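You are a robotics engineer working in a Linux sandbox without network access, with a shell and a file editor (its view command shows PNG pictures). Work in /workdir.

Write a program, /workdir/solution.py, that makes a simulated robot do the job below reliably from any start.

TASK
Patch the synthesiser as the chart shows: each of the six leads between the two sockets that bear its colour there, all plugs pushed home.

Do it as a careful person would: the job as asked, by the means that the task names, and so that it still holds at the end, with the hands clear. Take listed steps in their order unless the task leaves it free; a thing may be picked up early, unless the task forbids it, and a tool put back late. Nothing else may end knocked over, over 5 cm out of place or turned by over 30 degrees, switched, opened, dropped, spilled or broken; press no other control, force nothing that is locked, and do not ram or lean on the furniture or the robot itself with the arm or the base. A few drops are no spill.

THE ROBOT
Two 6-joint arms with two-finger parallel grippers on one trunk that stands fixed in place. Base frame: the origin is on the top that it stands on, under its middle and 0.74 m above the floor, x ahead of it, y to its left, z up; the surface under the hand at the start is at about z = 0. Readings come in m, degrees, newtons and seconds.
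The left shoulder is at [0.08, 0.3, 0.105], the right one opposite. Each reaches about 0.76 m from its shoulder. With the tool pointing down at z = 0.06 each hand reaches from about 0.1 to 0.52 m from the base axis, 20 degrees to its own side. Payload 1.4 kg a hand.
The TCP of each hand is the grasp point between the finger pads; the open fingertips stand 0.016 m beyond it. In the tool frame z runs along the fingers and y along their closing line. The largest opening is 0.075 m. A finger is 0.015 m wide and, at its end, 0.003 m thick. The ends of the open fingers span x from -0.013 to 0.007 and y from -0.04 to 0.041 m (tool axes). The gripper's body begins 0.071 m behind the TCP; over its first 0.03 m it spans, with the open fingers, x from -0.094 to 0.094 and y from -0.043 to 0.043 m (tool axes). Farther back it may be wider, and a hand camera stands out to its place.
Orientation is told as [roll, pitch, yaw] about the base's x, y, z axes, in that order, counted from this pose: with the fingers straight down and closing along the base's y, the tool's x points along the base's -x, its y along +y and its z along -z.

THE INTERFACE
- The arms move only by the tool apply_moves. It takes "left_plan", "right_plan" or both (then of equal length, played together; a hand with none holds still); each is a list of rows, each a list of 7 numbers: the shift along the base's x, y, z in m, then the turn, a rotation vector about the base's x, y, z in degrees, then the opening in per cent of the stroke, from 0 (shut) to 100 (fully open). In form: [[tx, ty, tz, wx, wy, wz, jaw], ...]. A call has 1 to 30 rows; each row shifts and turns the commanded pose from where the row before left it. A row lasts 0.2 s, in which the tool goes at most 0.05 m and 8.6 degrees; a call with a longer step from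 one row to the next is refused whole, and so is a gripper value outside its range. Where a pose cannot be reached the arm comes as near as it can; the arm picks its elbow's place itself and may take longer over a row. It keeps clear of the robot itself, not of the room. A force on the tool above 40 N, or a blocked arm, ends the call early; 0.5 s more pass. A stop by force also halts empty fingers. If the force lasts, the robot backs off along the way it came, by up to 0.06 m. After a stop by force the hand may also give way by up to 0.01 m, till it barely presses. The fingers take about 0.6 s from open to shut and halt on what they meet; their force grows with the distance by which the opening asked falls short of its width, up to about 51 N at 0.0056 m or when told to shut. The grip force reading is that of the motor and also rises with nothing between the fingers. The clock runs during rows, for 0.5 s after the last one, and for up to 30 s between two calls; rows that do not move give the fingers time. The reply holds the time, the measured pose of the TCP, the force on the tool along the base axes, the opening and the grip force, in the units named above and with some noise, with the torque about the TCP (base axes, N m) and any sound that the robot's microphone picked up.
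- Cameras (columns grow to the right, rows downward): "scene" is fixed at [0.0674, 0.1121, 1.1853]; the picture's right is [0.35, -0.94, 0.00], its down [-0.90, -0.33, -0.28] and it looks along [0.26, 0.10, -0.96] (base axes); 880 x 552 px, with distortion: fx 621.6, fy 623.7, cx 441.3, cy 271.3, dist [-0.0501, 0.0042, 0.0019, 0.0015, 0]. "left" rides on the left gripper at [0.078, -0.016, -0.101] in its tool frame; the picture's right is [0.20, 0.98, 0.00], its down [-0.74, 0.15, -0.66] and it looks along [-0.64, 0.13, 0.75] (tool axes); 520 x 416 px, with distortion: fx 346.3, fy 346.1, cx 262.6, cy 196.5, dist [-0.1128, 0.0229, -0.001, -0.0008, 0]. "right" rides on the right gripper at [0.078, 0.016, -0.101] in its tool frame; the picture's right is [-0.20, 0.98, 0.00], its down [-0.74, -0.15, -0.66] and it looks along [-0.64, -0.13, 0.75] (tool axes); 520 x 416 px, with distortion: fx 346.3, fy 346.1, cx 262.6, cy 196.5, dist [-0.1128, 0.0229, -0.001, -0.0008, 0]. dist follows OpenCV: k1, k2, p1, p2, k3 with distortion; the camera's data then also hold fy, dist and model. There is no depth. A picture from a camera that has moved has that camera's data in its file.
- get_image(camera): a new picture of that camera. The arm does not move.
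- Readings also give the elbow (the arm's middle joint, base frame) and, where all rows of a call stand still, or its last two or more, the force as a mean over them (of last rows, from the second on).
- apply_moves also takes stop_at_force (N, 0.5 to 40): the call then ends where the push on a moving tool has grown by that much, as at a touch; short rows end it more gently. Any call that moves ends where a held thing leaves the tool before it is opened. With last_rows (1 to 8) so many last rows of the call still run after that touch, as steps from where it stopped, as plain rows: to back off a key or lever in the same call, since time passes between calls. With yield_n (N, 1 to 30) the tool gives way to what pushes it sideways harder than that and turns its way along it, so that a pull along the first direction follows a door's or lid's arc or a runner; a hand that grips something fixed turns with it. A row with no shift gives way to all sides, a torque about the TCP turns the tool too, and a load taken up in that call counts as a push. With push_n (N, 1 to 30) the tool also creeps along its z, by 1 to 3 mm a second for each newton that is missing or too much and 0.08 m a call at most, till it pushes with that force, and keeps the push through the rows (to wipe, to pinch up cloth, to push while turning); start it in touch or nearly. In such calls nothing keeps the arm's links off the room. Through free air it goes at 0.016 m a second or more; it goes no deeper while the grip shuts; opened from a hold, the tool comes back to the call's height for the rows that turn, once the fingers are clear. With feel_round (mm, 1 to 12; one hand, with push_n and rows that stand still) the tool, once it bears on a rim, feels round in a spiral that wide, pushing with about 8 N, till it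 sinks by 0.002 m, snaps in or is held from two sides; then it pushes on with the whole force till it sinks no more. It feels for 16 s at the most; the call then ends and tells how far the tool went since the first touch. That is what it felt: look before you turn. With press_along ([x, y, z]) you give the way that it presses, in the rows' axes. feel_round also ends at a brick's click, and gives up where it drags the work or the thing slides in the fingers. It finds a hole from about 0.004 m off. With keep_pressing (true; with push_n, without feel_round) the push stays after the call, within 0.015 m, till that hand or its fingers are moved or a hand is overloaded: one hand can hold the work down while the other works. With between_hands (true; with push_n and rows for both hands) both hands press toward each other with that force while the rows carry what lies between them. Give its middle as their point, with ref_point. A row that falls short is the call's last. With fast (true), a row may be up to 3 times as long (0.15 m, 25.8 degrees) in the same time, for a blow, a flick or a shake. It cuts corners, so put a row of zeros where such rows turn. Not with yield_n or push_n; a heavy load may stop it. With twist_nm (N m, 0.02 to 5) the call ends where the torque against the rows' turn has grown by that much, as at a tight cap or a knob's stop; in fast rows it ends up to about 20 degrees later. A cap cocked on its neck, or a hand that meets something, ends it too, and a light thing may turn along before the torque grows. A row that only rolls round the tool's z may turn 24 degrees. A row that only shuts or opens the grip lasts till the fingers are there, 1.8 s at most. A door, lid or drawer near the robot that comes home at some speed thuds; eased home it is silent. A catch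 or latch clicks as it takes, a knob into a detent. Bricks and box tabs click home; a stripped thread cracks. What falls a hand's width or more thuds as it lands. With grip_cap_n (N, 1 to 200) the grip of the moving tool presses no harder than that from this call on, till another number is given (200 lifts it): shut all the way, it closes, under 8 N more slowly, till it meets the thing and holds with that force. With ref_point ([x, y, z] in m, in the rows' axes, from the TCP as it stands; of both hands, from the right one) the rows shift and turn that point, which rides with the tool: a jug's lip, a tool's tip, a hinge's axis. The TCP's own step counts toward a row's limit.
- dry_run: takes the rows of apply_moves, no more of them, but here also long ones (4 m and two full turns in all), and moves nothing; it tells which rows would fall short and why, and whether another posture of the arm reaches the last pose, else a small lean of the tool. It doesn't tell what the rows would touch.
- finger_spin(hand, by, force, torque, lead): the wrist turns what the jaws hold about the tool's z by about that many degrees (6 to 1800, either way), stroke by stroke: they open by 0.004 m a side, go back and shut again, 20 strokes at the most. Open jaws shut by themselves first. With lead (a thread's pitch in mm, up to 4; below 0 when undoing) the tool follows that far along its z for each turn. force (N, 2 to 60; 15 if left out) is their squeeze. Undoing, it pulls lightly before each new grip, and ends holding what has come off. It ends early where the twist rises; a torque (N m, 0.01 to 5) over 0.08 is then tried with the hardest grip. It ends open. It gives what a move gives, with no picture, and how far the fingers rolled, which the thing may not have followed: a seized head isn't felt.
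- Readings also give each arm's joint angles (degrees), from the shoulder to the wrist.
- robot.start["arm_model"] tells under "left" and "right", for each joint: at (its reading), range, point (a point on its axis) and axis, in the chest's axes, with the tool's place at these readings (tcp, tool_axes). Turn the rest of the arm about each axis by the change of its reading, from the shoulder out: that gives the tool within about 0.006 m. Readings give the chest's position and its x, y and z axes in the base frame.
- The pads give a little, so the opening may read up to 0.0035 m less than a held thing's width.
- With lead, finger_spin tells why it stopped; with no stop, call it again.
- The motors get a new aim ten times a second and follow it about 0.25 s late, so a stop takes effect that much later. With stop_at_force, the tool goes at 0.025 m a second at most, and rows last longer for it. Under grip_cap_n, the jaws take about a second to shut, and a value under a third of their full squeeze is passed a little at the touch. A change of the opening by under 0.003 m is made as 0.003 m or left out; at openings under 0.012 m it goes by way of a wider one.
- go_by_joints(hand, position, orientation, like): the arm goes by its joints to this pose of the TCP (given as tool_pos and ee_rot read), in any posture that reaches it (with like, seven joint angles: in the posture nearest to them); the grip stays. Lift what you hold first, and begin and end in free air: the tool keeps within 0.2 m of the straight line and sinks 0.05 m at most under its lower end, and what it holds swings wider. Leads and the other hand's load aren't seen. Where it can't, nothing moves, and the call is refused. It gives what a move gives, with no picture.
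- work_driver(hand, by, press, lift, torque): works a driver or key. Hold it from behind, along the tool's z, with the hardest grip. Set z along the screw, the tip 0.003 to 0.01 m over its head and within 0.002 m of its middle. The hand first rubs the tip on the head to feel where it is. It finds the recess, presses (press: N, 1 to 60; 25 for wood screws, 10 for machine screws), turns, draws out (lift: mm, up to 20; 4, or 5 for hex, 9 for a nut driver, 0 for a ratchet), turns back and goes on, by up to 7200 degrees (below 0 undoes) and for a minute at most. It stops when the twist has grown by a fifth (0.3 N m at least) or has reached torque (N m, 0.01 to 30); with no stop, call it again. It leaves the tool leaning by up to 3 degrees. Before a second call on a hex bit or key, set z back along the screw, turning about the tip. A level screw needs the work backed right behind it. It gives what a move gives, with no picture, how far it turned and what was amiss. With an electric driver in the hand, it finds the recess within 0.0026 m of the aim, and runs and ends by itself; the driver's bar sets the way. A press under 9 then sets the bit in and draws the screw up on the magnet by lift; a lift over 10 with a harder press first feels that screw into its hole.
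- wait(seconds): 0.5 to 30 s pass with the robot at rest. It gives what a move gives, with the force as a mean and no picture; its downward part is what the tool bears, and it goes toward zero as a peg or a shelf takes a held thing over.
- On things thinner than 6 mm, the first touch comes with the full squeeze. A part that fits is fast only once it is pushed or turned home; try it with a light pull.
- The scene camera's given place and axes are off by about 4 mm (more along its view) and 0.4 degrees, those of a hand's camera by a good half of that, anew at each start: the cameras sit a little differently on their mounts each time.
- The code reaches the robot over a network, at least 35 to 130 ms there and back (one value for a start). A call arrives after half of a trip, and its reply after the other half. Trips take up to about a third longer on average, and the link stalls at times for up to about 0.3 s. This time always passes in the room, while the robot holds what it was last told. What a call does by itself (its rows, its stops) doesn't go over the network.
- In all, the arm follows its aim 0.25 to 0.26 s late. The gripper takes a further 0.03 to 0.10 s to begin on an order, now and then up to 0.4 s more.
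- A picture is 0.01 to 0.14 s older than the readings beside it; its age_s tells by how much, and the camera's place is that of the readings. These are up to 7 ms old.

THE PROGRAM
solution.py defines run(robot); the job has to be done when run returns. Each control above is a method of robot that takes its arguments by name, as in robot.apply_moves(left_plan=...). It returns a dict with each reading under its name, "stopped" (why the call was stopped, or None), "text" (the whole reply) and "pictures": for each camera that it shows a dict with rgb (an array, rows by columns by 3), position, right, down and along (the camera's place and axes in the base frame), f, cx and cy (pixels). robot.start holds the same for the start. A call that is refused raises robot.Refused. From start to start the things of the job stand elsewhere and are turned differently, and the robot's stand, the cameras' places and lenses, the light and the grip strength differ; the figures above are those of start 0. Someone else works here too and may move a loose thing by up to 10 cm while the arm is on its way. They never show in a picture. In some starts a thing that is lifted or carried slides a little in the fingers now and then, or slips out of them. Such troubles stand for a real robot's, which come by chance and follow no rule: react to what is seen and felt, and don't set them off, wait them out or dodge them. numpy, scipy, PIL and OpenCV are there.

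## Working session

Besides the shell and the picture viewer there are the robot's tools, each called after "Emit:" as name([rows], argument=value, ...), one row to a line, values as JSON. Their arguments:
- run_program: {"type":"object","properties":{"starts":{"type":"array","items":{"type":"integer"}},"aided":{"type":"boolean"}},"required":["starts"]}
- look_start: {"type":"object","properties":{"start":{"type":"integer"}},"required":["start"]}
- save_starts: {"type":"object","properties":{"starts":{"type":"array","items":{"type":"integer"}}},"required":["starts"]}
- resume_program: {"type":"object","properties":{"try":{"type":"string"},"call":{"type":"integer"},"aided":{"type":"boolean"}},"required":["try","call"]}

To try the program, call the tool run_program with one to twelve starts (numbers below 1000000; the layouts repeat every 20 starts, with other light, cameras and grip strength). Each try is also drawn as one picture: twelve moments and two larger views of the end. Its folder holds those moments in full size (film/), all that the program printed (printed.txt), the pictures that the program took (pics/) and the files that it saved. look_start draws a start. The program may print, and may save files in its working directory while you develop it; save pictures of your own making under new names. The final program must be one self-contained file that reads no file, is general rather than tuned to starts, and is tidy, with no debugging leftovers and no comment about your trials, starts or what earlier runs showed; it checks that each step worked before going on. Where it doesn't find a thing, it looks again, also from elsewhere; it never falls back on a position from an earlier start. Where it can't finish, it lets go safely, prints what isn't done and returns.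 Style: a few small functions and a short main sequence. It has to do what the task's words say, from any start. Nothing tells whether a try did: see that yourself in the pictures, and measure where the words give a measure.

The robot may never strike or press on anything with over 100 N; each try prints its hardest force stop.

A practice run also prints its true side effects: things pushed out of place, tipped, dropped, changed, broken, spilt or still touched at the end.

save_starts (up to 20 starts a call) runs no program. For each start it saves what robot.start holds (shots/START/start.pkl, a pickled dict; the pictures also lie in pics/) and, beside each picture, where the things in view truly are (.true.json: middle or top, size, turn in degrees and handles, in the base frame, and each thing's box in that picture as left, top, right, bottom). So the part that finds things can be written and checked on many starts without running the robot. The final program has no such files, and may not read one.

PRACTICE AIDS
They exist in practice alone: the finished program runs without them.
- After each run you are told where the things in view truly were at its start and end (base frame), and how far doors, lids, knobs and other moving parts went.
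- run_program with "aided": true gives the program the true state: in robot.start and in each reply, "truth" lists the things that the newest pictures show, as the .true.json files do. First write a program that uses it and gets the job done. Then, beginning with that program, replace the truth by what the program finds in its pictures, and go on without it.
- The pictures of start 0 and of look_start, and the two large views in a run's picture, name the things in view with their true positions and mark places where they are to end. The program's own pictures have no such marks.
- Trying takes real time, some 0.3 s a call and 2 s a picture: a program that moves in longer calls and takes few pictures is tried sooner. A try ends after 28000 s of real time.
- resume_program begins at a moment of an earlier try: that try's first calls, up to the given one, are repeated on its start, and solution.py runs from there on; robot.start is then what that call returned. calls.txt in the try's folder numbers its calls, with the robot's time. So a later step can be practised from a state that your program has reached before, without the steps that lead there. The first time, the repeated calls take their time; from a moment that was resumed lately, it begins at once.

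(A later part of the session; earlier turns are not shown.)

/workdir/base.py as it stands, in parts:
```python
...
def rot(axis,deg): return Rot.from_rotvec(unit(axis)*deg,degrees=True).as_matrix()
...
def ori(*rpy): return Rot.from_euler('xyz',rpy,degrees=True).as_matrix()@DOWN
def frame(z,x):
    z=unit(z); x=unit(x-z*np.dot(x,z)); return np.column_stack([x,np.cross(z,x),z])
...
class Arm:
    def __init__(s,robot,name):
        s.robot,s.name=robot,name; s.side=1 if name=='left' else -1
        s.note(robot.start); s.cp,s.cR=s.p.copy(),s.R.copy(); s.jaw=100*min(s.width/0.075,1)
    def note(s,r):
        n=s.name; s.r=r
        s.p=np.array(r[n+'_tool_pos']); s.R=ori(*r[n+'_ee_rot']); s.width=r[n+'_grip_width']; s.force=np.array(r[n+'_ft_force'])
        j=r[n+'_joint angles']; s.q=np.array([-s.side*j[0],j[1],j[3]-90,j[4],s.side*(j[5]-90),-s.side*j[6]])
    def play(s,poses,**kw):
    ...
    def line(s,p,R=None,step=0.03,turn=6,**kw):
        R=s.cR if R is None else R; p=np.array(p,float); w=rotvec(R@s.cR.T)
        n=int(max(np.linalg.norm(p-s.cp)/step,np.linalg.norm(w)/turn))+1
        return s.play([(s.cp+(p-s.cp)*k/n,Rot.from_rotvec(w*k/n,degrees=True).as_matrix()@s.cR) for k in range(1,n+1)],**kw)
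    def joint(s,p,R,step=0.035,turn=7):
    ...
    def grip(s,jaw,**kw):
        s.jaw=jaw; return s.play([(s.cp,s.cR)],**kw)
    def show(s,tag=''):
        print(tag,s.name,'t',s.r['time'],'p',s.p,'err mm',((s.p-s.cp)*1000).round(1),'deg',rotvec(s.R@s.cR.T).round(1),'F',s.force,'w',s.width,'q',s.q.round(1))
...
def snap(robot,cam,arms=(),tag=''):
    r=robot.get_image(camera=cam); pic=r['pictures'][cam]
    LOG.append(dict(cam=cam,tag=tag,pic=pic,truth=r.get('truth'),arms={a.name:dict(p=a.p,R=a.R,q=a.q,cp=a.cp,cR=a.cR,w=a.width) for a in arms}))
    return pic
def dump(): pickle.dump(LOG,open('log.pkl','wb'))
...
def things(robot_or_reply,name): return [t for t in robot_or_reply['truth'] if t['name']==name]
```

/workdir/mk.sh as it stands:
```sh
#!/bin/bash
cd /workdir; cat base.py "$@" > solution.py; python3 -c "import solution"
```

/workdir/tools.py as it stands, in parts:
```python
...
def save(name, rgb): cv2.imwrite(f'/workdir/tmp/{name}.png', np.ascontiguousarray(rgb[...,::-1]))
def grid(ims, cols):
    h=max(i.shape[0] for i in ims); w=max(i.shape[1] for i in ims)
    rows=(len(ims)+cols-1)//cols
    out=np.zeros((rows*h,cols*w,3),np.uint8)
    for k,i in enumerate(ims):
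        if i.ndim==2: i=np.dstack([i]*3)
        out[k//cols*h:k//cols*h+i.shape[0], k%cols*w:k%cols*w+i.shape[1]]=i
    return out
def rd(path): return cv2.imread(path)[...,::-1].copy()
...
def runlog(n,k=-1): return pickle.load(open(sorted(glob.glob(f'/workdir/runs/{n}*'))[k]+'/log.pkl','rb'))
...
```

View /workdir/tmp/s.png

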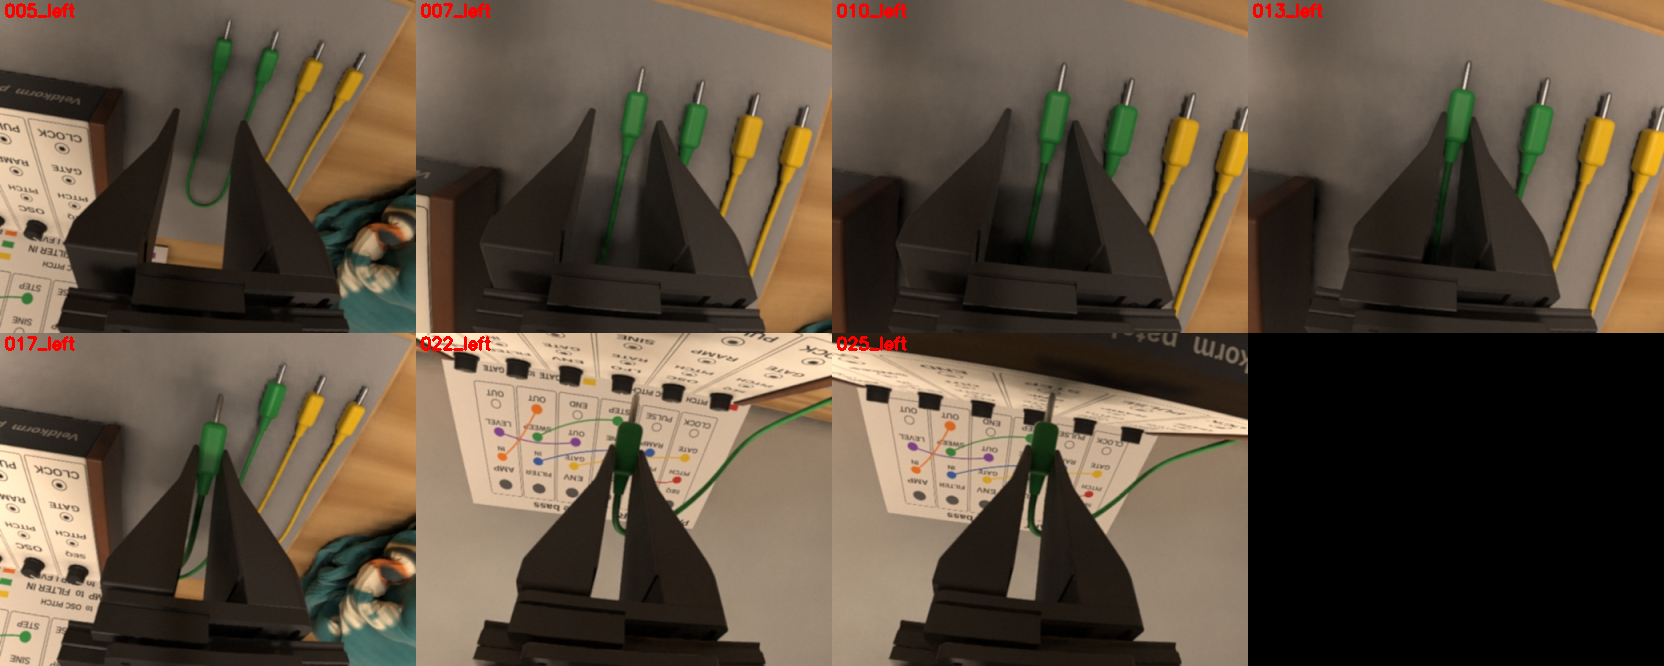

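View /workdir/tmp/s2.png

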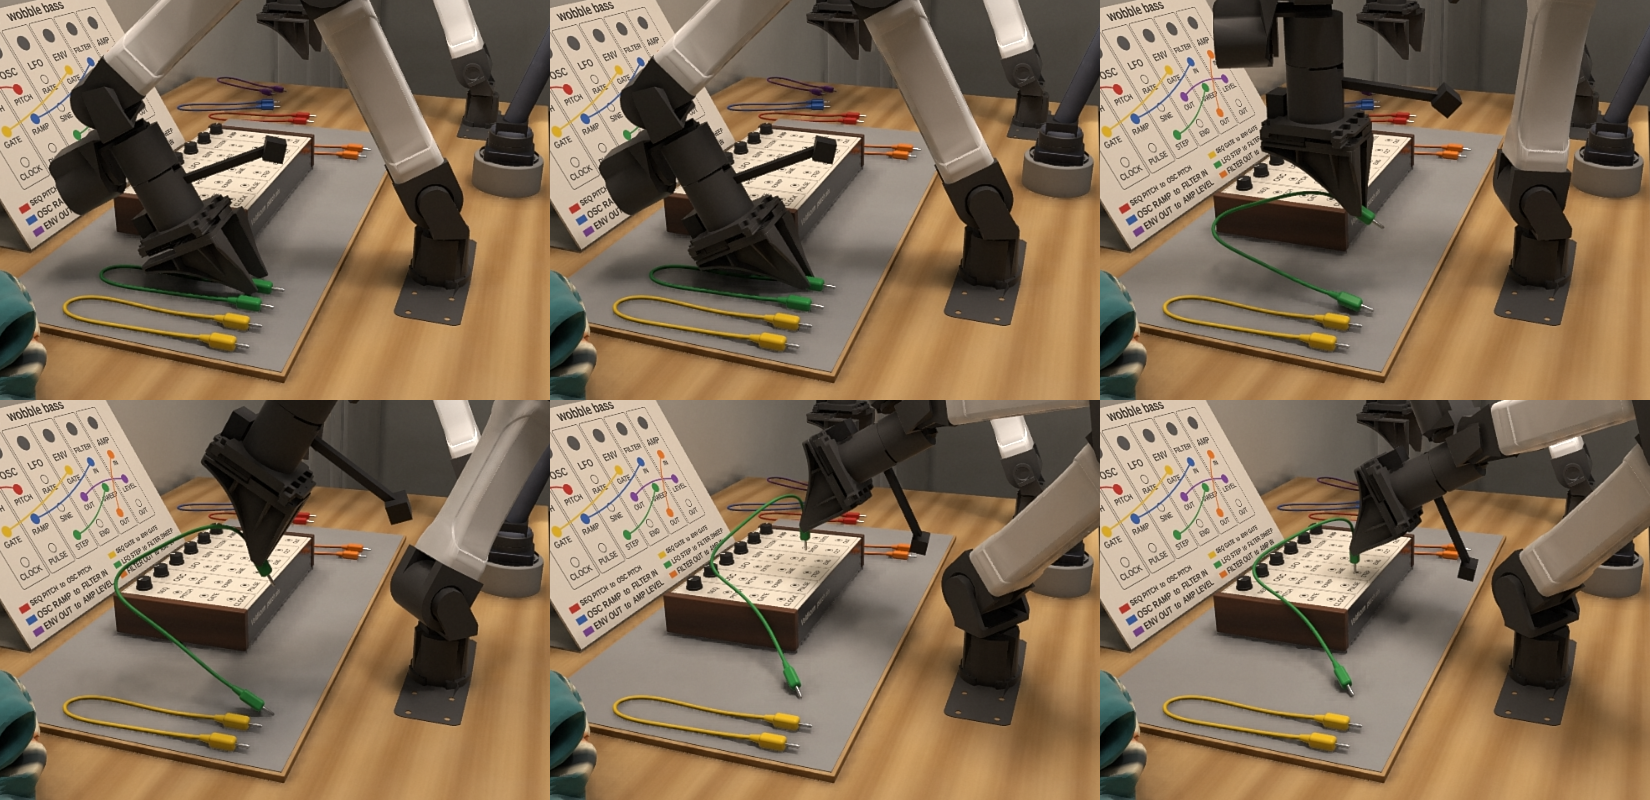

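```bash
cd /workdir; cat runs/004*/calls.txt | tail -5; python3 - <<'E'
s=open('/workdir/base.py').read()
s=s.replace("s.note(robot.start);","s.note(robot.start if 'time' in robot.start else robot.wait(seconds=0.5));")
s=s.replace("s.jaw=100*min(s.width/0.075,1)","s.jaw=100*min(s.width/0.075,1) if s.r[name+'_grip_force']<5 else 0")
open('/workdir/base.py','w').write(s)
E
cat > e4.py <<'E'
def truthplug(robot,colour,near):
    r=robot.get_image(camera='scene')
    T=things(r,colour+' plug')
    print('  truth',[(t['centre'],t['yaw'],t['tilt']) for t in T])
def run(robot):
    L,R=Arm(robot,'left'),Arm(robot,'right'); A=(L,R)
    L.show(); print(L.r['left_grip_force'])
    r=L.play([(L.cp,L.cR)]*5,push_n=15,press_along=[0,0,-1],feel_round=5); L.show('pushed'); print(r['text'])
    truthplug(robot,'green',L.p); snap(robot,'left',A)
    L.cp,L.cR=L.p.copy(),L.R.copy()
    L.grip(35); L.show('open')
    truthplug(robot,'green',L.p); snap(robot,'left',A)
    L.line(L.cp-L.cR[:,2]*0.06); truthplug(robot,'green',L.p)
    L.joint([0.28,0.2,0.22],ori(0,-20,0)); truthplug(robot,'green',L.p); snap(robot,'left',A)
    dump()
E
./mk.sh vis0.py e4.py
```

```text
21 19.6 s get_image
22 19.7 s get_image
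23 20.7 s apply_moves
24 20.8 s get_image
25 20.9 s get_image
```

Emit:
resume_program(try="004_start18", call=23, aided=true)

```text
start 18: the program ran to its end; ended at 43 s after 11 calls; force stops 0; side effects: none; picture: runs/005_start18/film.png
truly, at the start (base frame, m): red lead middle [0.491, -0.19, 0.003]; red plug middle [0.383, -0.188, 0.006], turned 98.0 degrees; red plug middle [0.388, -0.223, 0.006], turned 98.0 degrees; yellow lead middle [0.339, 0.502, 0.012]; yellow plug middle [0.232, 0.517, 0.015], turned 91.0 degrees; yellow plug middle [0.232, 0.482, 0.015], turned 91.0 degrees; blue lead middle [0.581, -0.237, 0.003]; blue plug middle [0.474, -0.258, 0.006], turned 111.0 degrees; blue plug middle [0.487, -0.291, 0.006], turned 111.0 degrees; green lead middle [0.34, 0.432, 0.012]; green plug middle [0.233, 0.447, 0.015], turned 91.0 degrees; green plug middle [0.233, 0.412, 0.015], turned 91.0 degrees; purple lead middle [0.603, -0.427, 0.003]; purple plug middle [0.515, -0.363, 0.006], turned 63.0 degrees; purple plug middle [0.5, -0.394, 0.006], turned 63.0 degrees; orange lead middle [0.349, -0.028, 0.012]
truly, at the end (base frame, m): red lead middle [0.491, -0.19, 0.003]; red plug middle [0.383, -0.188, 0.006], turned 98.0 degrees; red plug middle [0.388, -0.223, 0.006], turned 98.0 degrees; yellow lead middle [0.339, 0.502, 0.012]; yellow plug middle [0.232, 0.517, 0.015], turned 91.0 degrees; yellow plug middle [0.232, 0.482, 0.015], turned 91.0 degrees; blue lead middle [0.581, -0.237, 0.003]; blue plug middle [0.474, -0.258, 0.006], turned 111.0 degrees; blue plug middle [0.487, -0.291, 0.006], turned 111.0 degrees; green lead middle [0.369, 0.341, 0.043]; green plug middle [0.264, 0.415, 0.015], turned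 63.0 degrees; green plug middle [0.336, 0.219, 0.068], turned 94.0 degrees; purple lead middle [0.603, -0.427, 0.003]; purple plug middle [0.515, -0.363, 0.006], turned 63.0 degrees; purple plug middle [0.5, -0.394, 0.006], turned 63.0 degrees; synthesiser board middle [0.342, 0.192, 0.005], turned -89.0 degrees
 left t 20.7 p [0.305  0.2126 0.1077] err mm [0. 0. 0.] deg [0. 0. 0.] F [-1.2 -1.6  5. ] w 0.0109 q [-37.  -44.1  64.6  13.4  33.3 -21.8]
52.8
  ! None ['the left tool went since the first touch: [0.0053, 0.0008, -0.0041]']
pushed left t 39.0 p [0.3124 0.2086 0.0962] err mm [  7.4  -4.  -11.5] deg [-10.6 -13.8   1.7] F [ 1.6  3.4 10.1] w 0.0109 q [-37.8 -50.4  81.1 -13.5  35.5 -23.1]
time: 39.0
left_tool_pos: [0.3124, 0.2086, 0.0962]
left_ee_rot: [-41.9, -71.1, 42.5]
left_ft_force: [1.6, 3.4, 10.1]
left_mean force: [-1.06, 0.68, 10.19]
left_ft_torque: [-0.07, -0.31, -0.04]
left_grip_width: 0.0109
left_grip_force: 51.7
left_joint angles: [37.8, -50.4, 0.0, 171.1, -13.5, 125.5, 23.1]
left_elbow: [-0.0851, 0.4121, 0.2731]
right_tool_pos: [0.3951, -0.2965, 0.125]
right_ee_rot: [0.4, 2.3, 0.0]
right_ft_force: [0.1, 0.0, 0.3]
right_mean force: [0.12, 0.03, 0.09]
right_ft_torque: [-0.01, -0.02, -0.01]
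right_grip_width: 0.075
right_grip_force: 0.1
right_joint angles: [0.4, 26.4, 0.0, 72.4, 83.5, 89.6, 0.4]
right_elbow: [0.1968, -0.299, 0.3421]
left joints allow a turn about the tool's z of: [100.0, -10.0]
the left tool went since the first touch: [0.0053, 0.0008, -0.0041]
chest position: [-0.0, 0.0002, 0.105]
chest axes: [[1.0, 0.0, 0.0001], [0.0, 1.0, 0.0001], [-0.0001, -0.0001, 1.0]]
  truth [([0.257, 0.41, 0.019], 44.0, 75), ([0.333, 0.212, 0.085], 91.0, 17)]
open left t 40.0 p [0.3045 0.2133 0.0762] err mm [ -7.9   4.7 -20. ] deg [ 3.6  3.2 -0.5] F [ 1.3 -2.8  5.1] w 0.0258 q [-38.4 -49.8  82.4 -11.2  36.  -22.2]
  truth [([0.263, 0.415, 0.016], 66.0, 90), ([0.336, 0.218, 0.068], 94.0, 84)]
  ! None ["left hand out of reach, approached as far as the arm can: row 3 (row 3: the arm would meet the robot's body; short by 0.019 m and 0.0 degrees)"]
  truth [([0.264, 0.415, 0.015], 63.0, 90), ([0.336, 0.219, 0.068], 94.0, 84)]
  ! None ["left hand out of reach, approached as far as the arm can: row 1 (row 1: the arm would meet the robot's body; short by 0.014 m and 5.0 degrees)"]
  truth [([0.264, 0.415, 0.015], 63.0, 90), ([0.336, 0.219, 0.068], 94.0, 84)]
```

```bash
cd /workdir
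cat > e4.py <<'E'
def truthplug(robot,colour,near):
    r=robot.get_image(camera='scene')
    T=things(r,colour+' plug')
    t=min(T,key=lambda t:np.linalg.norm(np.array(t['centre'])-near)); print('  truth',t['centre'],t['yaw'],t['tilt']); return np.array(t['centre'])
def run(robot):
    L,R=Arm(robot,'left'),Arm(robot,'right'); A=(L,R)
    S=np.array([0.3146,0.2144,0.061])
    for off in ([0,0,0],[0.001,0,0],[0,0.001,0],[-0.001,0,0],[0,-0.001,0]):
        L.line(np.r_[L.cp[:2],0.112],step=0.005)
        for k in range(3):
            c=truthplug(robot,'green',L.p); d=S+off-c; d[2]=0
            if np.linalg.norm(d)<0.0007: break
            L.line(L.cp+d)
        snap(robot,'left',A)
        for k in range(8):
            L.line(L.cp-Z*0.004,step=0.002); L.show('push'); 
            if L.force[2]>25: break
        c=truthplug(robot,'green',L.p); snap(robot,'left',A)
        if c[2]<0.075: break
    dump()
E
./mk.sh vis0.py e4.py
```

```text
(no output)
```

Emit:
resume_program(try="004_start18", call=23, aided=true)

```text
start 18: the program ran to its end; ended at 93 s after 87 calls; force stops 0; side effects: patch lead green b is still touched; picture: runs/006_start18/film.png
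truly, at the start (base frame, m): red lead middle [0.491, -0.19, 0.003]; red plug middle [0.383, -0.188, 0.006], turned 98.0 degrees; red plug middle [0.388, -0.223, 0.006], turned 98.0 degrees; yellow lead middle [0.339, 0.502, 0.012]; yellow plug middle [0.232, 0.517, 0.015], turned 91.0 degrees; yellow plug middle [0.232, 0.482, 0.015], turned 91.0 degrees; blue lead middle [0.581, -0.237, 0.003]; blue plug middle [0.474, -0.258, 0.006], turned 111.0 degrees; blue plug middle [0.487, -0.291, 0.006], turned 111.0 degrees; green lead middle [0.34, 0.432, 0.012]; green plug middle [0.233, 0.447, 0.015], turned 91.0 degrees; green plug middle [0.233, 0.412, 0.015], turned 91.0 degrees; purple lead middle [0.603, -0.427, 0.003]; purple plug middle [0.515, -0.363, 0.006], turned 63.0 degrees; purple plug middle [0.5, -0.394, 0.006], turned 63.0 degrees; orange lead middle [0.349, -0.028, 0.012]
truly, at the end (base frame, m): red lead middle [0.491, -0.19, 0.003]; red plug middle [0.383, -0.188, 0.006], turned 98.0 degrees; red plug middle [0.388, -0.223, 0.006], turned 98.0 degrees; yellow lead middle [0.339, 0.502, 0.012]; yellow plug middle [0.231, 0.517, 0.015], turned 91.0 degrees; yellow plug middle [0.232, 0.482, 0.015], turned 91.0 degrees; blue lead middle [0.581, -0.237, 0.003]; blue plug middle [0.474, -0.258, 0.006], turned 111.0 degrees; blue plug middle [0.487, -0.291, 0.006], turned 111.0 degrees; green lead middle [0.366, 0.308, 0.081]; green plug middle [0.258, 0.405, 0.018], turned 53.0 degrees; green plug middle [0.329, 0.207, 0.084], turned 90.0 degrees; purple lead middle [0.603, -0.427, 0.003]; purple plug middle [0.515, -0.363, 0.006], turned 63.0 degrees; purple plug middle [0.5, -0.394, 0.006], turned 63.0 degrees; orange lead middle [0.349, -0.028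, 0.012]
0 p [0.3093 0.2116 0.1041] err mm [-0.7 -0.   0.1] deg [ 0.5  0.7 -0.1] F [-0.6 -1.4  1.9] w 0.0109 q [-36.2 -41.9  64.2  12.3  32.6 -21.3]
push left t 71.3 p [0.3107 0.2107 0.1042] err mm [ 0.7 -0.9  4.2] deg [ 0.1  0.1 -0.1] F [-3.1  0.4  1.1] w 0.0109 q [-36.3 -41.9  64.7  11.   32.7 -21.3]
push left t 72.5 p [0.3124 0.21   0.1041] err mm [ 2.4 -1.6  8.1] deg [-0.4 -0.6  0. ] F [-0.9 -1.6  4.6] w 0.0109 q [-36.3 -41.9  65.3   9.5  32.8 -21.3]
push left t 73.7 p [0.3133 0.2089 0.1039] err mm [ 3.3 -2.7 11.9] deg [-0.6 -1.3 -0. ] F [-3.   2.5  5.3] w 0.0109 q [-36.4 -42.   65.9   8.2  33.  -21.2]
push left t 74.9 p [0.3152 0.207  0.1028] err mm [ 5.2 -4.6 14.8] deg [-1.1 -2.  -0.1] F [-1.6  3.8  6.2] w 0.0109 q [-36.7 -41.6  66.6   6.3  33.2 -21.2]
push left t 76.1 p [0.317  0.2068 0.1024] err mm [ 7.  -4.8 18.4] deg [-1.3 -2.6  0.1] F [-2.2  2.2  5.3] w 0.0109 q [-36.5 -41.4  67.1   5.   33.3 -21.1]
push left t 77.3 p [0.3197 0.2057 0.1011] err mm [ 9.7 -5.9 21.1] deg [-1.7 -3.2  0.3] F [-3.3  1.7  7.1] w 0.0109 q [-36.4 -40.8  67.8   2.8  33.4 -21. ]
  truth [0.328, 0.209, 0.084] 90.0 21
  truth [0.314, 0.216, 0.087] 90.0 26
  truth [0.314, 0.213, 0.087] 90.0 26
  truth [0.314, 0.213, 0.087] 90.0 26
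push left t 83.7 p [0.3092 0.2084 0.1069] err mm [-2.6 -1.4 -1.1] deg [ 0.6  1.  -0.3] F [ 3.6 -2.2  2.8] w 0.0109 q [-37.  -41.2  63.   13.3  33.1 -21.8]
push left t 85.0 p [0.31   0.2096 0.1041] err mm [-1.8 -0.2  0.1] deg [ 0.6  1.  -0.2] F [-0.5 -0.9  1.3] w 0.0109 q [-36.6 -40.9  63.7  12.3  32.9 -21.6]
push left t 86.1 p [0.3119 0.2087 0.104 ] err mm [ 0.1 -1.1  4. ] deg [ 0.2  0.4 -0.2] F [-1.4 -1.1  2.1] w 0.0109 q [-36.6 -40.9  64.2  10.9  32.9 -21.5]
push left t 87.3 p [0.3143 0.2081 0.1038] err mm [ 2.5 -1.7  7.8] deg [-0.3 -0.4 -0. ] F [-1.4 -0.6  3.9] w 0.0109 q [-36.4 -40.9  64.9   9.1  32.8 -21.3]
push left t 88.6 p [0.3162 0.2068 0.1037] err mm [ 4.4 -3.  11.7] deg [-0.7 -1.3 -0. ] F [-2.6 -0.5  4.4] w 0.0109 q [-36.4 -40.8  65.5   7.4  32.9 -21.2]
push left t 89.8 p [0.3173 0.2056 0.1035] err mm [ 5.5 -4.2 15.5] deg [-1.1 -1.9  0.1] F [-1.7  2.2  5.8] w 0.0109 q [-36.7 -40.7  66.1   6.   33.3 -21.3]
push left t 91.0 p [0.319  0.2048 0.1026] err mm [ 7.2 -5.  18.6] deg [-1.3 -2.6  0.3] F [-2.2  2.4  6. ] w 0.0109 q [-36.7 -40.4  66.8   4.4  33.6 -21.3]
push left t 92.2 p [0.3209 0.2039 0.1014] err mm [ 9.1 -5.9 21.4] deg [-1.5 -3.1  0.3] F [-3.7  1.7  5.9] w 0.0109 q [-36.8 -39.8  67.3   2.7  33.8 -21.2]
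  truth [0.329, 0.207, 0.084] 90.0 22
```

```bash
cd /workdir; head -32 runs/006*/printed.txt | cut -c1-140; python3 - <<'E'
import sys; sys.path.insert(0,'/workdir')
from tools import *
G=runlog('006')
save('s',grid([cv2.resize(e['pic']['rgb'][30:190,170:370],None,fx=2,fy=2,interpolation=cv2.INTER_CUBIC) for e in G[:8]],4))
E
```

```text
  truth [0.316, 0.216, 0.086] 89.0 2
  truth [0.315, 0.214, 0.085] 89.0 3
push left t 23.9 p [0.3034 0.2105 0.1063] err mm [-0.2 -0.5 -1.7] deg [ 0.3  0.4 -0.1] F [-1.7 -0.2  1.8] w 0.0109 q [-38.  -43.6  64.3  14.
push left t 25.1 p [0.3036 0.21   0.1048] err mm [ 0.  -1.   0.8] deg [ 0.2  0.2 -0.1] F [-1.4  1.   3.6] w 0.0109 q [-38.2 -43.6  64.8  13.
push left t 26.4 p [0.3035 0.2109 0.1032] err mm [-0.1 -0.1  3.2] deg [ 0.1  0.  -0.1] F [-4.   0.2  6.4] w 0.0109 q [-38.  -43.8  65.4  12.
push left t 27.6 p [0.3033 0.2107 0.101 ] err mm [-0.3 -0.3  5. ] deg [ 0.3 -0.1 -0.1] F [-7.  -0.4  8.1] w 0.0109 q [-38.2 -43.7  66.   12.
push left t 28.8 p [0.3034 0.2107 0.0971] err mm [-0.2 -0.3  5.1] deg [ 0.5  0.  -0. ] F [-7.4  0.9  8.2] w 0.0109 q [-38.3 -43.4  66.6  11.
push left t 30.0 p [0.3036 0.2107 0.0965] err mm [ 0.  -0.3  8.5] deg [ 0.4 -0.3 -0.1] F [-8.3  1.7 10.9] w 0.0109 q [-38.3 -43.4  67.   10.
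push left t 31.2 p [0.3041 0.2106 0.096 ] err mm [ 0.5 -0.4 12. ] deg [ 0.3 -1.  -0.1] F [-13.4   3.2  13.3] w 0.0109 q [-38.4 -43.7  67.7  
push left t 32.5 p [0.305  0.2105 0.0953] err mm [ 1.4 -0.5 15.3] deg [ 0.3 -1.6  0.1] F [-15.1   3.   14.2] w 0.0109 q [-38.7 -43.7  68.3  
  truth [0.317, 0.214, 0.078] 90.0 5
  truth [0.315, 0.215, 0.086] 90.0 5
  truth [0.315, 0.214, 0.086] 90.0 5
  truth [0.315, 0.215, 0.086] 90.0 5
push left t 38.9 p [0.3046 0.2095 0.1071] err mm [-0.8 -0.7 -0.9] deg [0.6 0.6 0. ] F [-0.6 -0.6  3.6] w 0.0109 q [-38.2 -42.8  63.7  14.2  
push left t 40.1 p [0.3051 0.2093 0.1059] err mm [-0.3 -0.9  1.9] deg [0.3 0.2 0.1] F [-0.7  0.7  1.6] w 0.0109 q [-38.2 -42.9  64.3  13.2  
push left t 41.3 p [0.3055 0.2098 0.1038] err mm [ 0.1 -0.4  3.8] deg [0.2 0.  0.1] F [-1.8 -0.2  4.9] w 0.0109 q [-38.  -42.9  65.   12.3  
push left t 42.5 p [0.3059 0.2103 0.1015] err mm [0.5 0.1 5.5] deg [0.5 0.1 0.1] F [-6.   0.1 10.7] w 0.0109 q [-37.8 -42.7  65.4  11.8  34.
push left t 43.7 p [0.3059 0.2099 0.0997] err mm [ 0.5 -0.3  7.7] deg [ 0.7 -0.3 -0.2] F [-11.   -1.2  12. ] w 0.0109 q [-38.1 -42.7  66.1  
push left t 44.9 p [0.3064 0.2099 0.0994] err mm [ 1.  -0.3 11.4] deg [ 0.8 -0.8  0. ] F [-11.3   2.5  10.6] w 0.0109 q [-38.3 -42.8  66.6  
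push left t 46.1 p [0.3079 0.2102 0.0988] err mm [ 2.5 -0.  14.8] deg [ 0.5 -1.7  0.3] F [-13.2   7.5   9.8] w 0.0109 q [-38.4 -42.9  67.4  
push left t 47.3 p [0.3095 0.21   0.0984] err mm [ 4.1 -0.2 18.4] deg [ 0.2 -2.3  0.5] F [-9.9  2.9 12. ] w 0.0109 q [-38.3 -42.7  68.    6.
  truth [0.32, 0.214, 0.081] 91.0 12
  truth [0.312, 0.216, 0.086] 90.0 16
  truth [0.313, 0.214, 0.086] 90.0 16
  truth [0.315, 0.214, 0.086] 90.0 16
push left t 53.7 p [0.3084 0.2109 0.1063] err mm [-0.8 -1.5 -1.7] deg [ 0.5  0.9 -0.1] F [-0.2 -1.   0.7] w 0.0109 q [-36.6 -41.9  63.5  13.
push left t 55.1 p [0.3105 0.21   0.1062] err mm [ 1.3 -2.4  2.2] deg [ 0.1  0.2 -0. ] F [ 0.9 -2.6  3.1] w 0.0109 q [-36.6 -41.9  64.1  11.
push left t 56.3 p [0.312  0.2098 0.1042] err mm [ 2.8 -2.6  4.2] deg [-0.  -0.5  0.1] F [-1.6  1.   3.2] w 0.0109 q [-36.5 -41.8  65.1   9.
push left t 57.6 p [0.3119 0.2107 0.104 ] err mm [ 2.7 -1.7  8. ] deg [-0.3 -0.8  0.2] F [-4.2  0.2  3.3] w 0.0109 q [-36.4 -42.2  65.6   9.
push left t 58.8 p [0.3117 0.2107 0.1034] err mm [ 2.5 -1.7 11.4] deg [-0.1 -0.9  0.1] F [-5.3  1.2  9.7] w 0.0109 q [-36.6 -42.2  65.8   9.
push left t 60.0 p [0.313  0.2106 0.1008] err mm [ 3.8 -1.8 12.8] deg [ 0.2 -1.1 -0. ] F [-8.   0.2 11. ] w 0.0109 q [-36.5 -41.8  66.4   7.
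```

View /workdir/tmp/s.png

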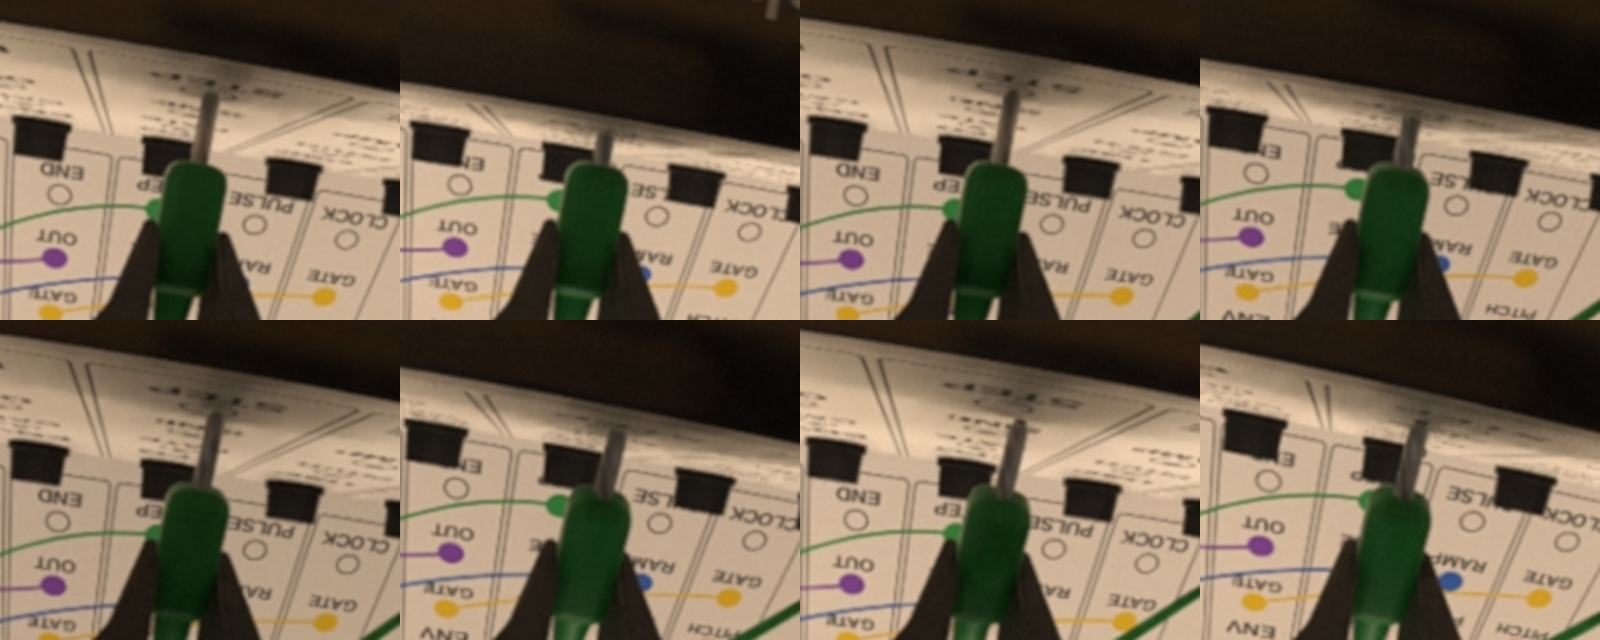

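```bash
cd /workdir; sed -n 12,18p runs/004*/calls.txt
cat > e5.py <<'E'
def truthplug(robot,colour,near):
    r=robot.get_image(camera='scene')
    T=things(r,colour+' plug')
    if not T: print('  unseen'); return near
    t=min(T,key=lambda t:np.linalg.norm(np.array(t['centre'])-near)); print('  truth',[(t['centre'],t['yaw'],t['tilt']) for t in T]); return np.array(t['centre'])
def run(robot):
    L,R=Arm(robot,'left'),Arm(robot,'right'); A=(L,R)
    O=np.array([0.351,0.192,0.061]); PY=rot(Z,1)
    cR=Rot.from_rotvec([1.2795,1.443,1.4953],degrees=True).as_matrix(); cp=np.array([0.0015,0.0028,0.0016])
    tip=np.array([0,0,0.012])
    def cmd(p,R):
        Rr=R@cR.T; return p-R@tip-Rr@cp,Rr
    W=O+PY@np.array([-0.03,0.15,0]); n=PY@Y
    Rw=frame(-Z,-n)
    L.joint(*cmd(W+n*0.05+Z*0.03,Rw)); truthplug(robot,'green',L.p)
    L.grip(0,grip_cap_n=12); print(L.r['left_grip_force'])
    for d,z in ((0.035,-0.015),(0.026,-0.015),(0.02,-0.009),(0.013,-0.003),(0.006,0),(0.002,0)):
        L.line(*cmd(W+n*d+Z*z,Rw),step=0.004 if d<0.03 else 0.02); L.show(d); snap(robot,'left',A); truthplug(robot,'green',L.p)
    L.grip(0,grip_cap_n=200); print(L.r['left_grip_force'])
    L.line(*cmd(W+n*0.02+Z*0.0,Rw)); L.line(*cmd(W+n*0.02+Z*0.06,Rw));snap(robot,'left',A); truthplug(robot,'green',L.p)
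    S=O+PY@np.array([-0.036,0.023,0]); Ri=ori(0,-3,0)
    L.joint(*cmd(S+Z*0.06,Ri)); L.show(); snap(robot,'left',A); truthplug(robot,'green',L.p)
    L.line(*cmd(S+Z*0.038,Ri)); L.show(); snap(robot,'left',A); truthplug(robot,'green',L.p)
    dump()
E
./mk.sh vis0.py e5.py
```

```text
12 12.4 s get_image
13 12.5 s get_image
14 13.3 s apply_moves
15 15.0 s apply_moves
16 15.1 s get_image
17 15.2 s get_image
18 16.9 s apply_moves
```

Emit:
resume_program(try="004_start18", call=15, aided=true)

```text
start 18: the program ran to its end; ended at 36 s after 32 calls; force stops 0; side effects: patch lead green b is still touched; patch lead green is still touched; picture: runs/007_start18/film.png
truly, at the start (base frame, m): red lead middle [0.491, -0.19, 0.003]; red plug middle [0.383, -0.188, 0.006], turned 98.0 degrees; red plug middle [0.388, -0.223, 0.006], turned 98.0 degrees; yellow lead middle [0.339, 0.502, 0.012]; yellow plug middle [0.232, 0.517, 0.015], turned 91.0 degrees; yellow plug middle [0.232, 0.482, 0.015], turned 91.0 degrees; blue lead middle [0.581, -0.237, 0.003]; blue plug middle [0.474, -0.258, 0.006], turned 111.0 degrees; blue plug middle [0.487, -0.291, 0.006], turned 111.0 degrees; green lead middle [0.34, 0.432, 0.012]; green plug middle [0.233, 0.447, 0.015], turned 91.0 degrees; green plug middle [0.233, 0.412, 0.015], turned 91.0 degrees; purple lead middle [0.603, -0.427, 0.003]; purple plug middle [0.515, -0.363, 0.006], turned 63.0 degrees; purple plug middle [0.5, -0.394, 0.006], turned 63.0 degrees; orange lead middle [0.349, -0.028, 0.012]
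truly, at the end (base frame, m): red lead middle [0.491, -0.19, 0.003]; red plug middle [0.383, -0.188, 0.006], turned 98.0 degrees; red plug middle [0.388, -0.223, 0.006], turned 98.0 degrees; yellow lead middle [0.339, 0.502, 0.012]; yellow plug middle [0.232, 0.517, 0.015], turned 91.0 degrees; yellow plug middle [0.232, 0.482, 0.015], turned 91.0 degrees; blue lead middle [0.581, -0.237, 0.003]; blue plug middle [0.474, -0.258, 0.006], turned 111.0 degrees; blue plug middle [0.487, -0.291, 0.006], turned 111.0 degrees; green lead middle [0.362, 0.311, 0.074]; green plug middle [0.253, 0.412, 0.017], turned 52.0 degrees; green plug middle [0.31, 0.213, 0.092], turned 90.0 degrees; purple lead middle [0.603, -0.427, 0.003]; purple plug middle [0.515, -0.363, 0.006], turned 63.0 degrees; purple plug middle [0.5, -0.394, 0.006], turned 63.0 degrees; orange lead middle [0.349, -0.028, 0.012]
  truth [([0.23, 0.456, 0.019], 116.0, 82), ([0.321, 0.38, 0.087], 180.0, 62)]
13.1
0.035 left t 20.3 p [0.3202 0.3772 0.0584] err mm [-0.3 -0.8 -1.2] deg [ 0.3 -0.5  0.2] F [0.6 1.4 1. ] w 0.0115 q [ 24.1   4.8  24.6  60.5   1.8 -68.6]
  truth [([0.233, 0.453, 0.016], 120.0, 87), ([0.319, 0.367, 0.043], -179.0, 62)]
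0.026 left t 21.8 p [0.322  0.3735 0.0577] err mm [ 1.3  4.5 -1.9] deg [ 0.8 -0.5  0.5] F [4.3 3.6 1.6] w 0.0115 q [ 23.    4.8  24.8  60.4   2.3 -70. ]
  truth [([0.233, 0.453, 0.016], 120.0, 87), ([0.321, 0.363, 0.042], -179.0, 62)]
0.02 left t 23.3 p [0.3219 0.3716 0.0592] err mm [ 1.1  8.6 -6.4] deg [ 2.2 -0.1  0.6] F [-0.8  3.2 -1.8] w 0.0115 q [ 21.8   4.3  24.7  60.8   3.8 -71.4]
  truth [([0.233, 0.453, 0.015], 119.0, 88), ([0.322, 0.363, 0.043], -179.0, 60)]
0.013 left t 24.8 p [0.3225 0.37   0.0639] err mm [ 1.6 14.  -7.7] deg [ 3.3 -0.1  0.7] F [-1.   4.  -2.9] w 0.0115 q [ 20.8   3.6  24.2  61.6   4.8 -72.5]
  truth [([0.232, 0.453, 0.015], 118.0, 88), ([0.322, 0.362, 0.046], -178.0, 56)]
0.006 left t 26.0 p [0.3231 0.3659 0.0679] err mm [ 2.  16.9 -6.7] deg [ 4.6 -0.   0.7] F [-0.2  3.9 -1. ] w 0.0115 q [ 19.2   2.9  23.8  62.6   6.2 -74.1]
  truth [([0.232, 0.452, 0.016], 115.0, 84), ([0.323, 0.36, 0.049], -178.0, 48)]
0.002 left t 27.1 p [0.3239 0.3646 0.0688] err mm [ 2.8 19.6 -5.8] deg [ 5.  -0.2  0.7] F [-1.3  4.6 -0.2] w 0.0115 q [ 18.7   2.7  23.8  62.5   6.4 -74.5]
  truth [([0.232, 0.451, 0.016], 115.0, 82), ([0.323, 0.359, 0.05], -179.0, 45)]
52.2
  truth [([0.228, 0.452, 0.02], 113.0, 67), ([0.321, 0.358, 0.112], -179.0, 49)]
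 left t 34.4 p [0.313  0.2109 0.1316] err mm [-2.4 -0.7 -3. ] deg [-0.3  0.   0.8] F [-0.7  0.8 -4.2] w 0.0109 q [-17.7   4.6   7.7  73.8   2.4 -19.9]
  truth [([0.252, 0.413, 0.018], 51.0, 74), ([0.308, 0.213, 0.112], 91.0, 47)]
 left t 35.4 p [0.3156 0.2111 0.1116] err mm [ 0.2 -0.5 -1. ] deg [-0.4 -0.4  0.5] F [ 3.8 -1.8  3.1] w 0.0109 q [-17.5   4.8  12.   68.9   2.3 -19.5]
  truth [([0.253, 0.412, 0.017], 52.0, 77), ([0.31, 0.213, 0.092], 90.0, 47)]
```

```bash
cd /workdir; python3 - <<'E'
s=open('e5.py').read()
s=s.replace("grip_cap_n=12","grip_cap_n=3")
s=s.replace("((0.035,-0.015),(0.026,-0.015),(0.02,-0.009),(0.013,-0.003),(0.006,0),(0.002,0))","((0.04,-0.015),(0.028,-0.013),(0.02,-0.006),(0.013,0),(0.006,0.002),(0.0,0.002),(-0.006,0.002))")
open('e5.py','w').write(s)
E
./mk.sh vis0.py e5.py
```

```text
(no output)
```

Emit:
resume_program(try="004_start18", call=15, aided=true)

```text
start 18: the program ran to its end; ended at 37 s after 35 calls; force stops 0; side effects: patch lead green b is still touched; patch lead green is still touched; picture: runs/008_start18/film.png
truly, at the start (base frame, m): red lead middle [0.491, -0.19, 0.003]; red plug middle [0.383, -0.188, 0.006], turned 98.0 degrees; red plug middle [0.388, -0.223, 0.006], turned 98.0 degrees; yellow lead middle [0.339, 0.502, 0.012]; yellow plug middle [0.232, 0.517, 0.015], turned 91.0 degrees; yellow plug middle [0.232, 0.482, 0.015], turned 91.0 degrees; blue lead middle [0.581, -0.237, 0.003]; blue plug middle [0.474, -0.258, 0.006], turned 111.0 degrees; blue plug middle [0.487, -0.291, 0.006], turned 111.0 degrees; green lead middle [0.34, 0.432, 0.012]; green plug middle [0.233, 0.447, 0.015], turned 91.0 degrees; green plug middle [0.233, 0.412, 0.015], turned 91.0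 degrees; purple lead middle [0.603, -0.427, 0.003]; purple plug middle [0.515, -0.363, 0.006], turned 63.0 degrees; purple plug middle [0.5, -0.394, 0.006], turned 63.0 degrees; orange lead middle [0.349, -0.028, 0.012]
truly, at the end (base frame, m): red lead middle [0.491, -0.19, 0.003]; red plug middle [0.383, -0.188, 0.006], turned 98.0 degrees; red plug middle [0.388, -0.223, 0.006], turned 98.0 degrees; yellow lead middle [0.339, 0.502, 0.012]; yellow plug middle [0.232, 0.517, 0.015], turned 91.0 degrees; yellow plug middle [0.232, 0.482, 0.015], turned 91.0 degrees; blue lead middle [0.581, -0.237, 0.003]; blue plug middle [0.474, -0.258, 0.006], turned 111.0 degrees; blue plug middle [0.487, -0.291, 0.006], turned 111.0 degrees; green lead middle [0.364, 0.299, 0.083]; green plug middle [0.263, 0.403, 0.02], turned 45.0 degrees; green plug middle [0.316, 0.215, 0.09], turned 91.0 degrees; purple lead middle [0.603, -0.427, 0.003]; purple plug middle [0.515, -0.363, 0.006], turned 63.0 degrees; purple plug middle [0.5, -0.394, 0.006], turned 63.0 degrees; orange lead middle [0.349, -0.028, 0.012]
  truth [([0.23, 0.456, 0.019], 116.0, 82), ([0.321, 0.38, 0.087], 180.0, 62)]
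6.2
0.04 left t 20.3 p [0.3199 0.3827 0.0584] err mm [-0.6 -0.3 -1.2] deg [ 0.4 -0.3  0.1] F [-3.6 -2.5 -0.1] w 0.0118 q [ 25.    5.4  24.   60.7   2.  -67.6]
  truth [([0.233, 0.453, 0.016], 121.0, 87), ([0.32, 0.371, 0.043], -180.0, 62)]
0.028 left t 22.0 p [0.3234 0.3737 0.0592] err mm [ 2.7  2.7 -2.4] deg [ 0.5 -0.4  0. ] F [2.4 1.9 0.2] w 0.0118 q [ 23.    5.2  24.   60.9   2.1 -69.5]
  truth [([0.233, 0.453, 0.016], 120.0, 87), ([0.323, 0.364, 0.043], -180.0, 62)]
0.02 left t 23.4 p [0.3233 0.3708 0.0623] err mm [ 2.5  7.8 -6.3] deg [ 2.1 -0.3  0.4] F [-0.8  3.3 -1. ] w 0.0118 q [ 21.6   4.3  24.   61.5   3.6 -71.3]
  truth [([0.232, 0.453, 0.015], 118.0, 88), ([0.323, 0.363, 0.045], -179.0, 57)]
0.013 left t 24.9 p [0.3232 0.365  0.0688] err mm [ 2.3  9.  -5.8] deg [ 2.6 -0.4  0.6] F [-4.5 -1.7 -3.3] w 0.0118 q [ 20.3   3.1  23.7  62.7   4.  -72.8]
  truth [([0.231, 0.451, 0.017], 115.0, 79), ([0.323, 0.359, 0.05], -178.0, 43)]
0.006 left t 26.1 p [0.3246 0.3572 0.072 ] err mm [ 3.5  8.2 -4.6] deg [ 2.4 -0.6  0.3] F [-0.7  3.5 -0.8] w 0.0118 q [ 18.8   2.7  23.3  63.5   3.8 -74. ]
  truth [([0.232, 0.45, 0.016], 111.0, 85), ([0.324, 0.355, 0.051], -179.0, 32)]
0.0 left t 27.4 p [0.3258 0.3519 0.073 ] err mm [ 4.6  8.9 -3.6] deg [ 2.4 -0.7  0.3] F [1.2 2.5 0.9] w 0.0118 q [ 17.7   2.6  23.4  63.6   3.8 -75.1]
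  truth [([0.232, 0.451, 0.016], 107.0, 90), ([0.325, 0.352, 0.051], -179.0, 23)]
-0.006 left t 28.6 p [0.3257 0.3496 0.0732] err mm [ 4.4 12.6 -3.4] deg [ 3.  -0.7  0.7] F [4.4 5.8 1.4] w 0.0118 q [ 16.9   2.1  23.7  63.6   4.4 -76.3]
  truth [([0.231, 0.451, 0.016], 105.0, 90), ([0.325, 0.351, 0.051], -178.0, 20)]
52.0
  truth [([0.226, 0.451, 0.021], 100.0, 65), ([0.32, 0.365, 0.106], -179.0, 21)]
 left t 35.9 p [0.3128 0.2128 0.1327] err mm [-2.6  1.2 -1.9] deg [-0.2  0.1  0.4] F [1.9 0.9 1.2] w 0.0109 q [-17.4   4.4   7.7  74.1   2.4 -19.3]
  truth [([0.264, 0.404, 0.02], 45.0, 66), ([0.315, 0.215, 0.111], 91.0, 19)]
 left t 37.0 p [0.313  0.2118 0.1124] err mm [-2.4  0.2 -0.2] deg [-0.4 -0.2  0.4] F [-2.5  1.  -0.7] w 0.0109 q [-17.5   4.4  12.3  69.2   2.2 -19.3]
  truth [([0.263, 0.403, 0.02], 45.0, 67), ([0.316, 0.215, 0.09], 91.0, 19)]
```

```bash
cd /workdir; python3 - <<'E'
import sys; sys.path.insert(0,'/workdir')
from tools import *
G=runlog('008')
save('s',grid([cv2.resize(G[k]['pic']['rgb'][30:250,150:400],None,fx=1.5,fy=1.5,interpolation=cv2.INTER_CUBIC) for k in (0,2,3,4,6,7,8,9)]+[cv2.resize(rd(p)[150:480,170:545],None,fx=1,fy=1) for p in np.array(sorted(glob.glob('/workdir/runs/008*/pics/*scene.png')))[[-9,-4,-3,-1]]],4))
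E
```

```text
(no output)
```

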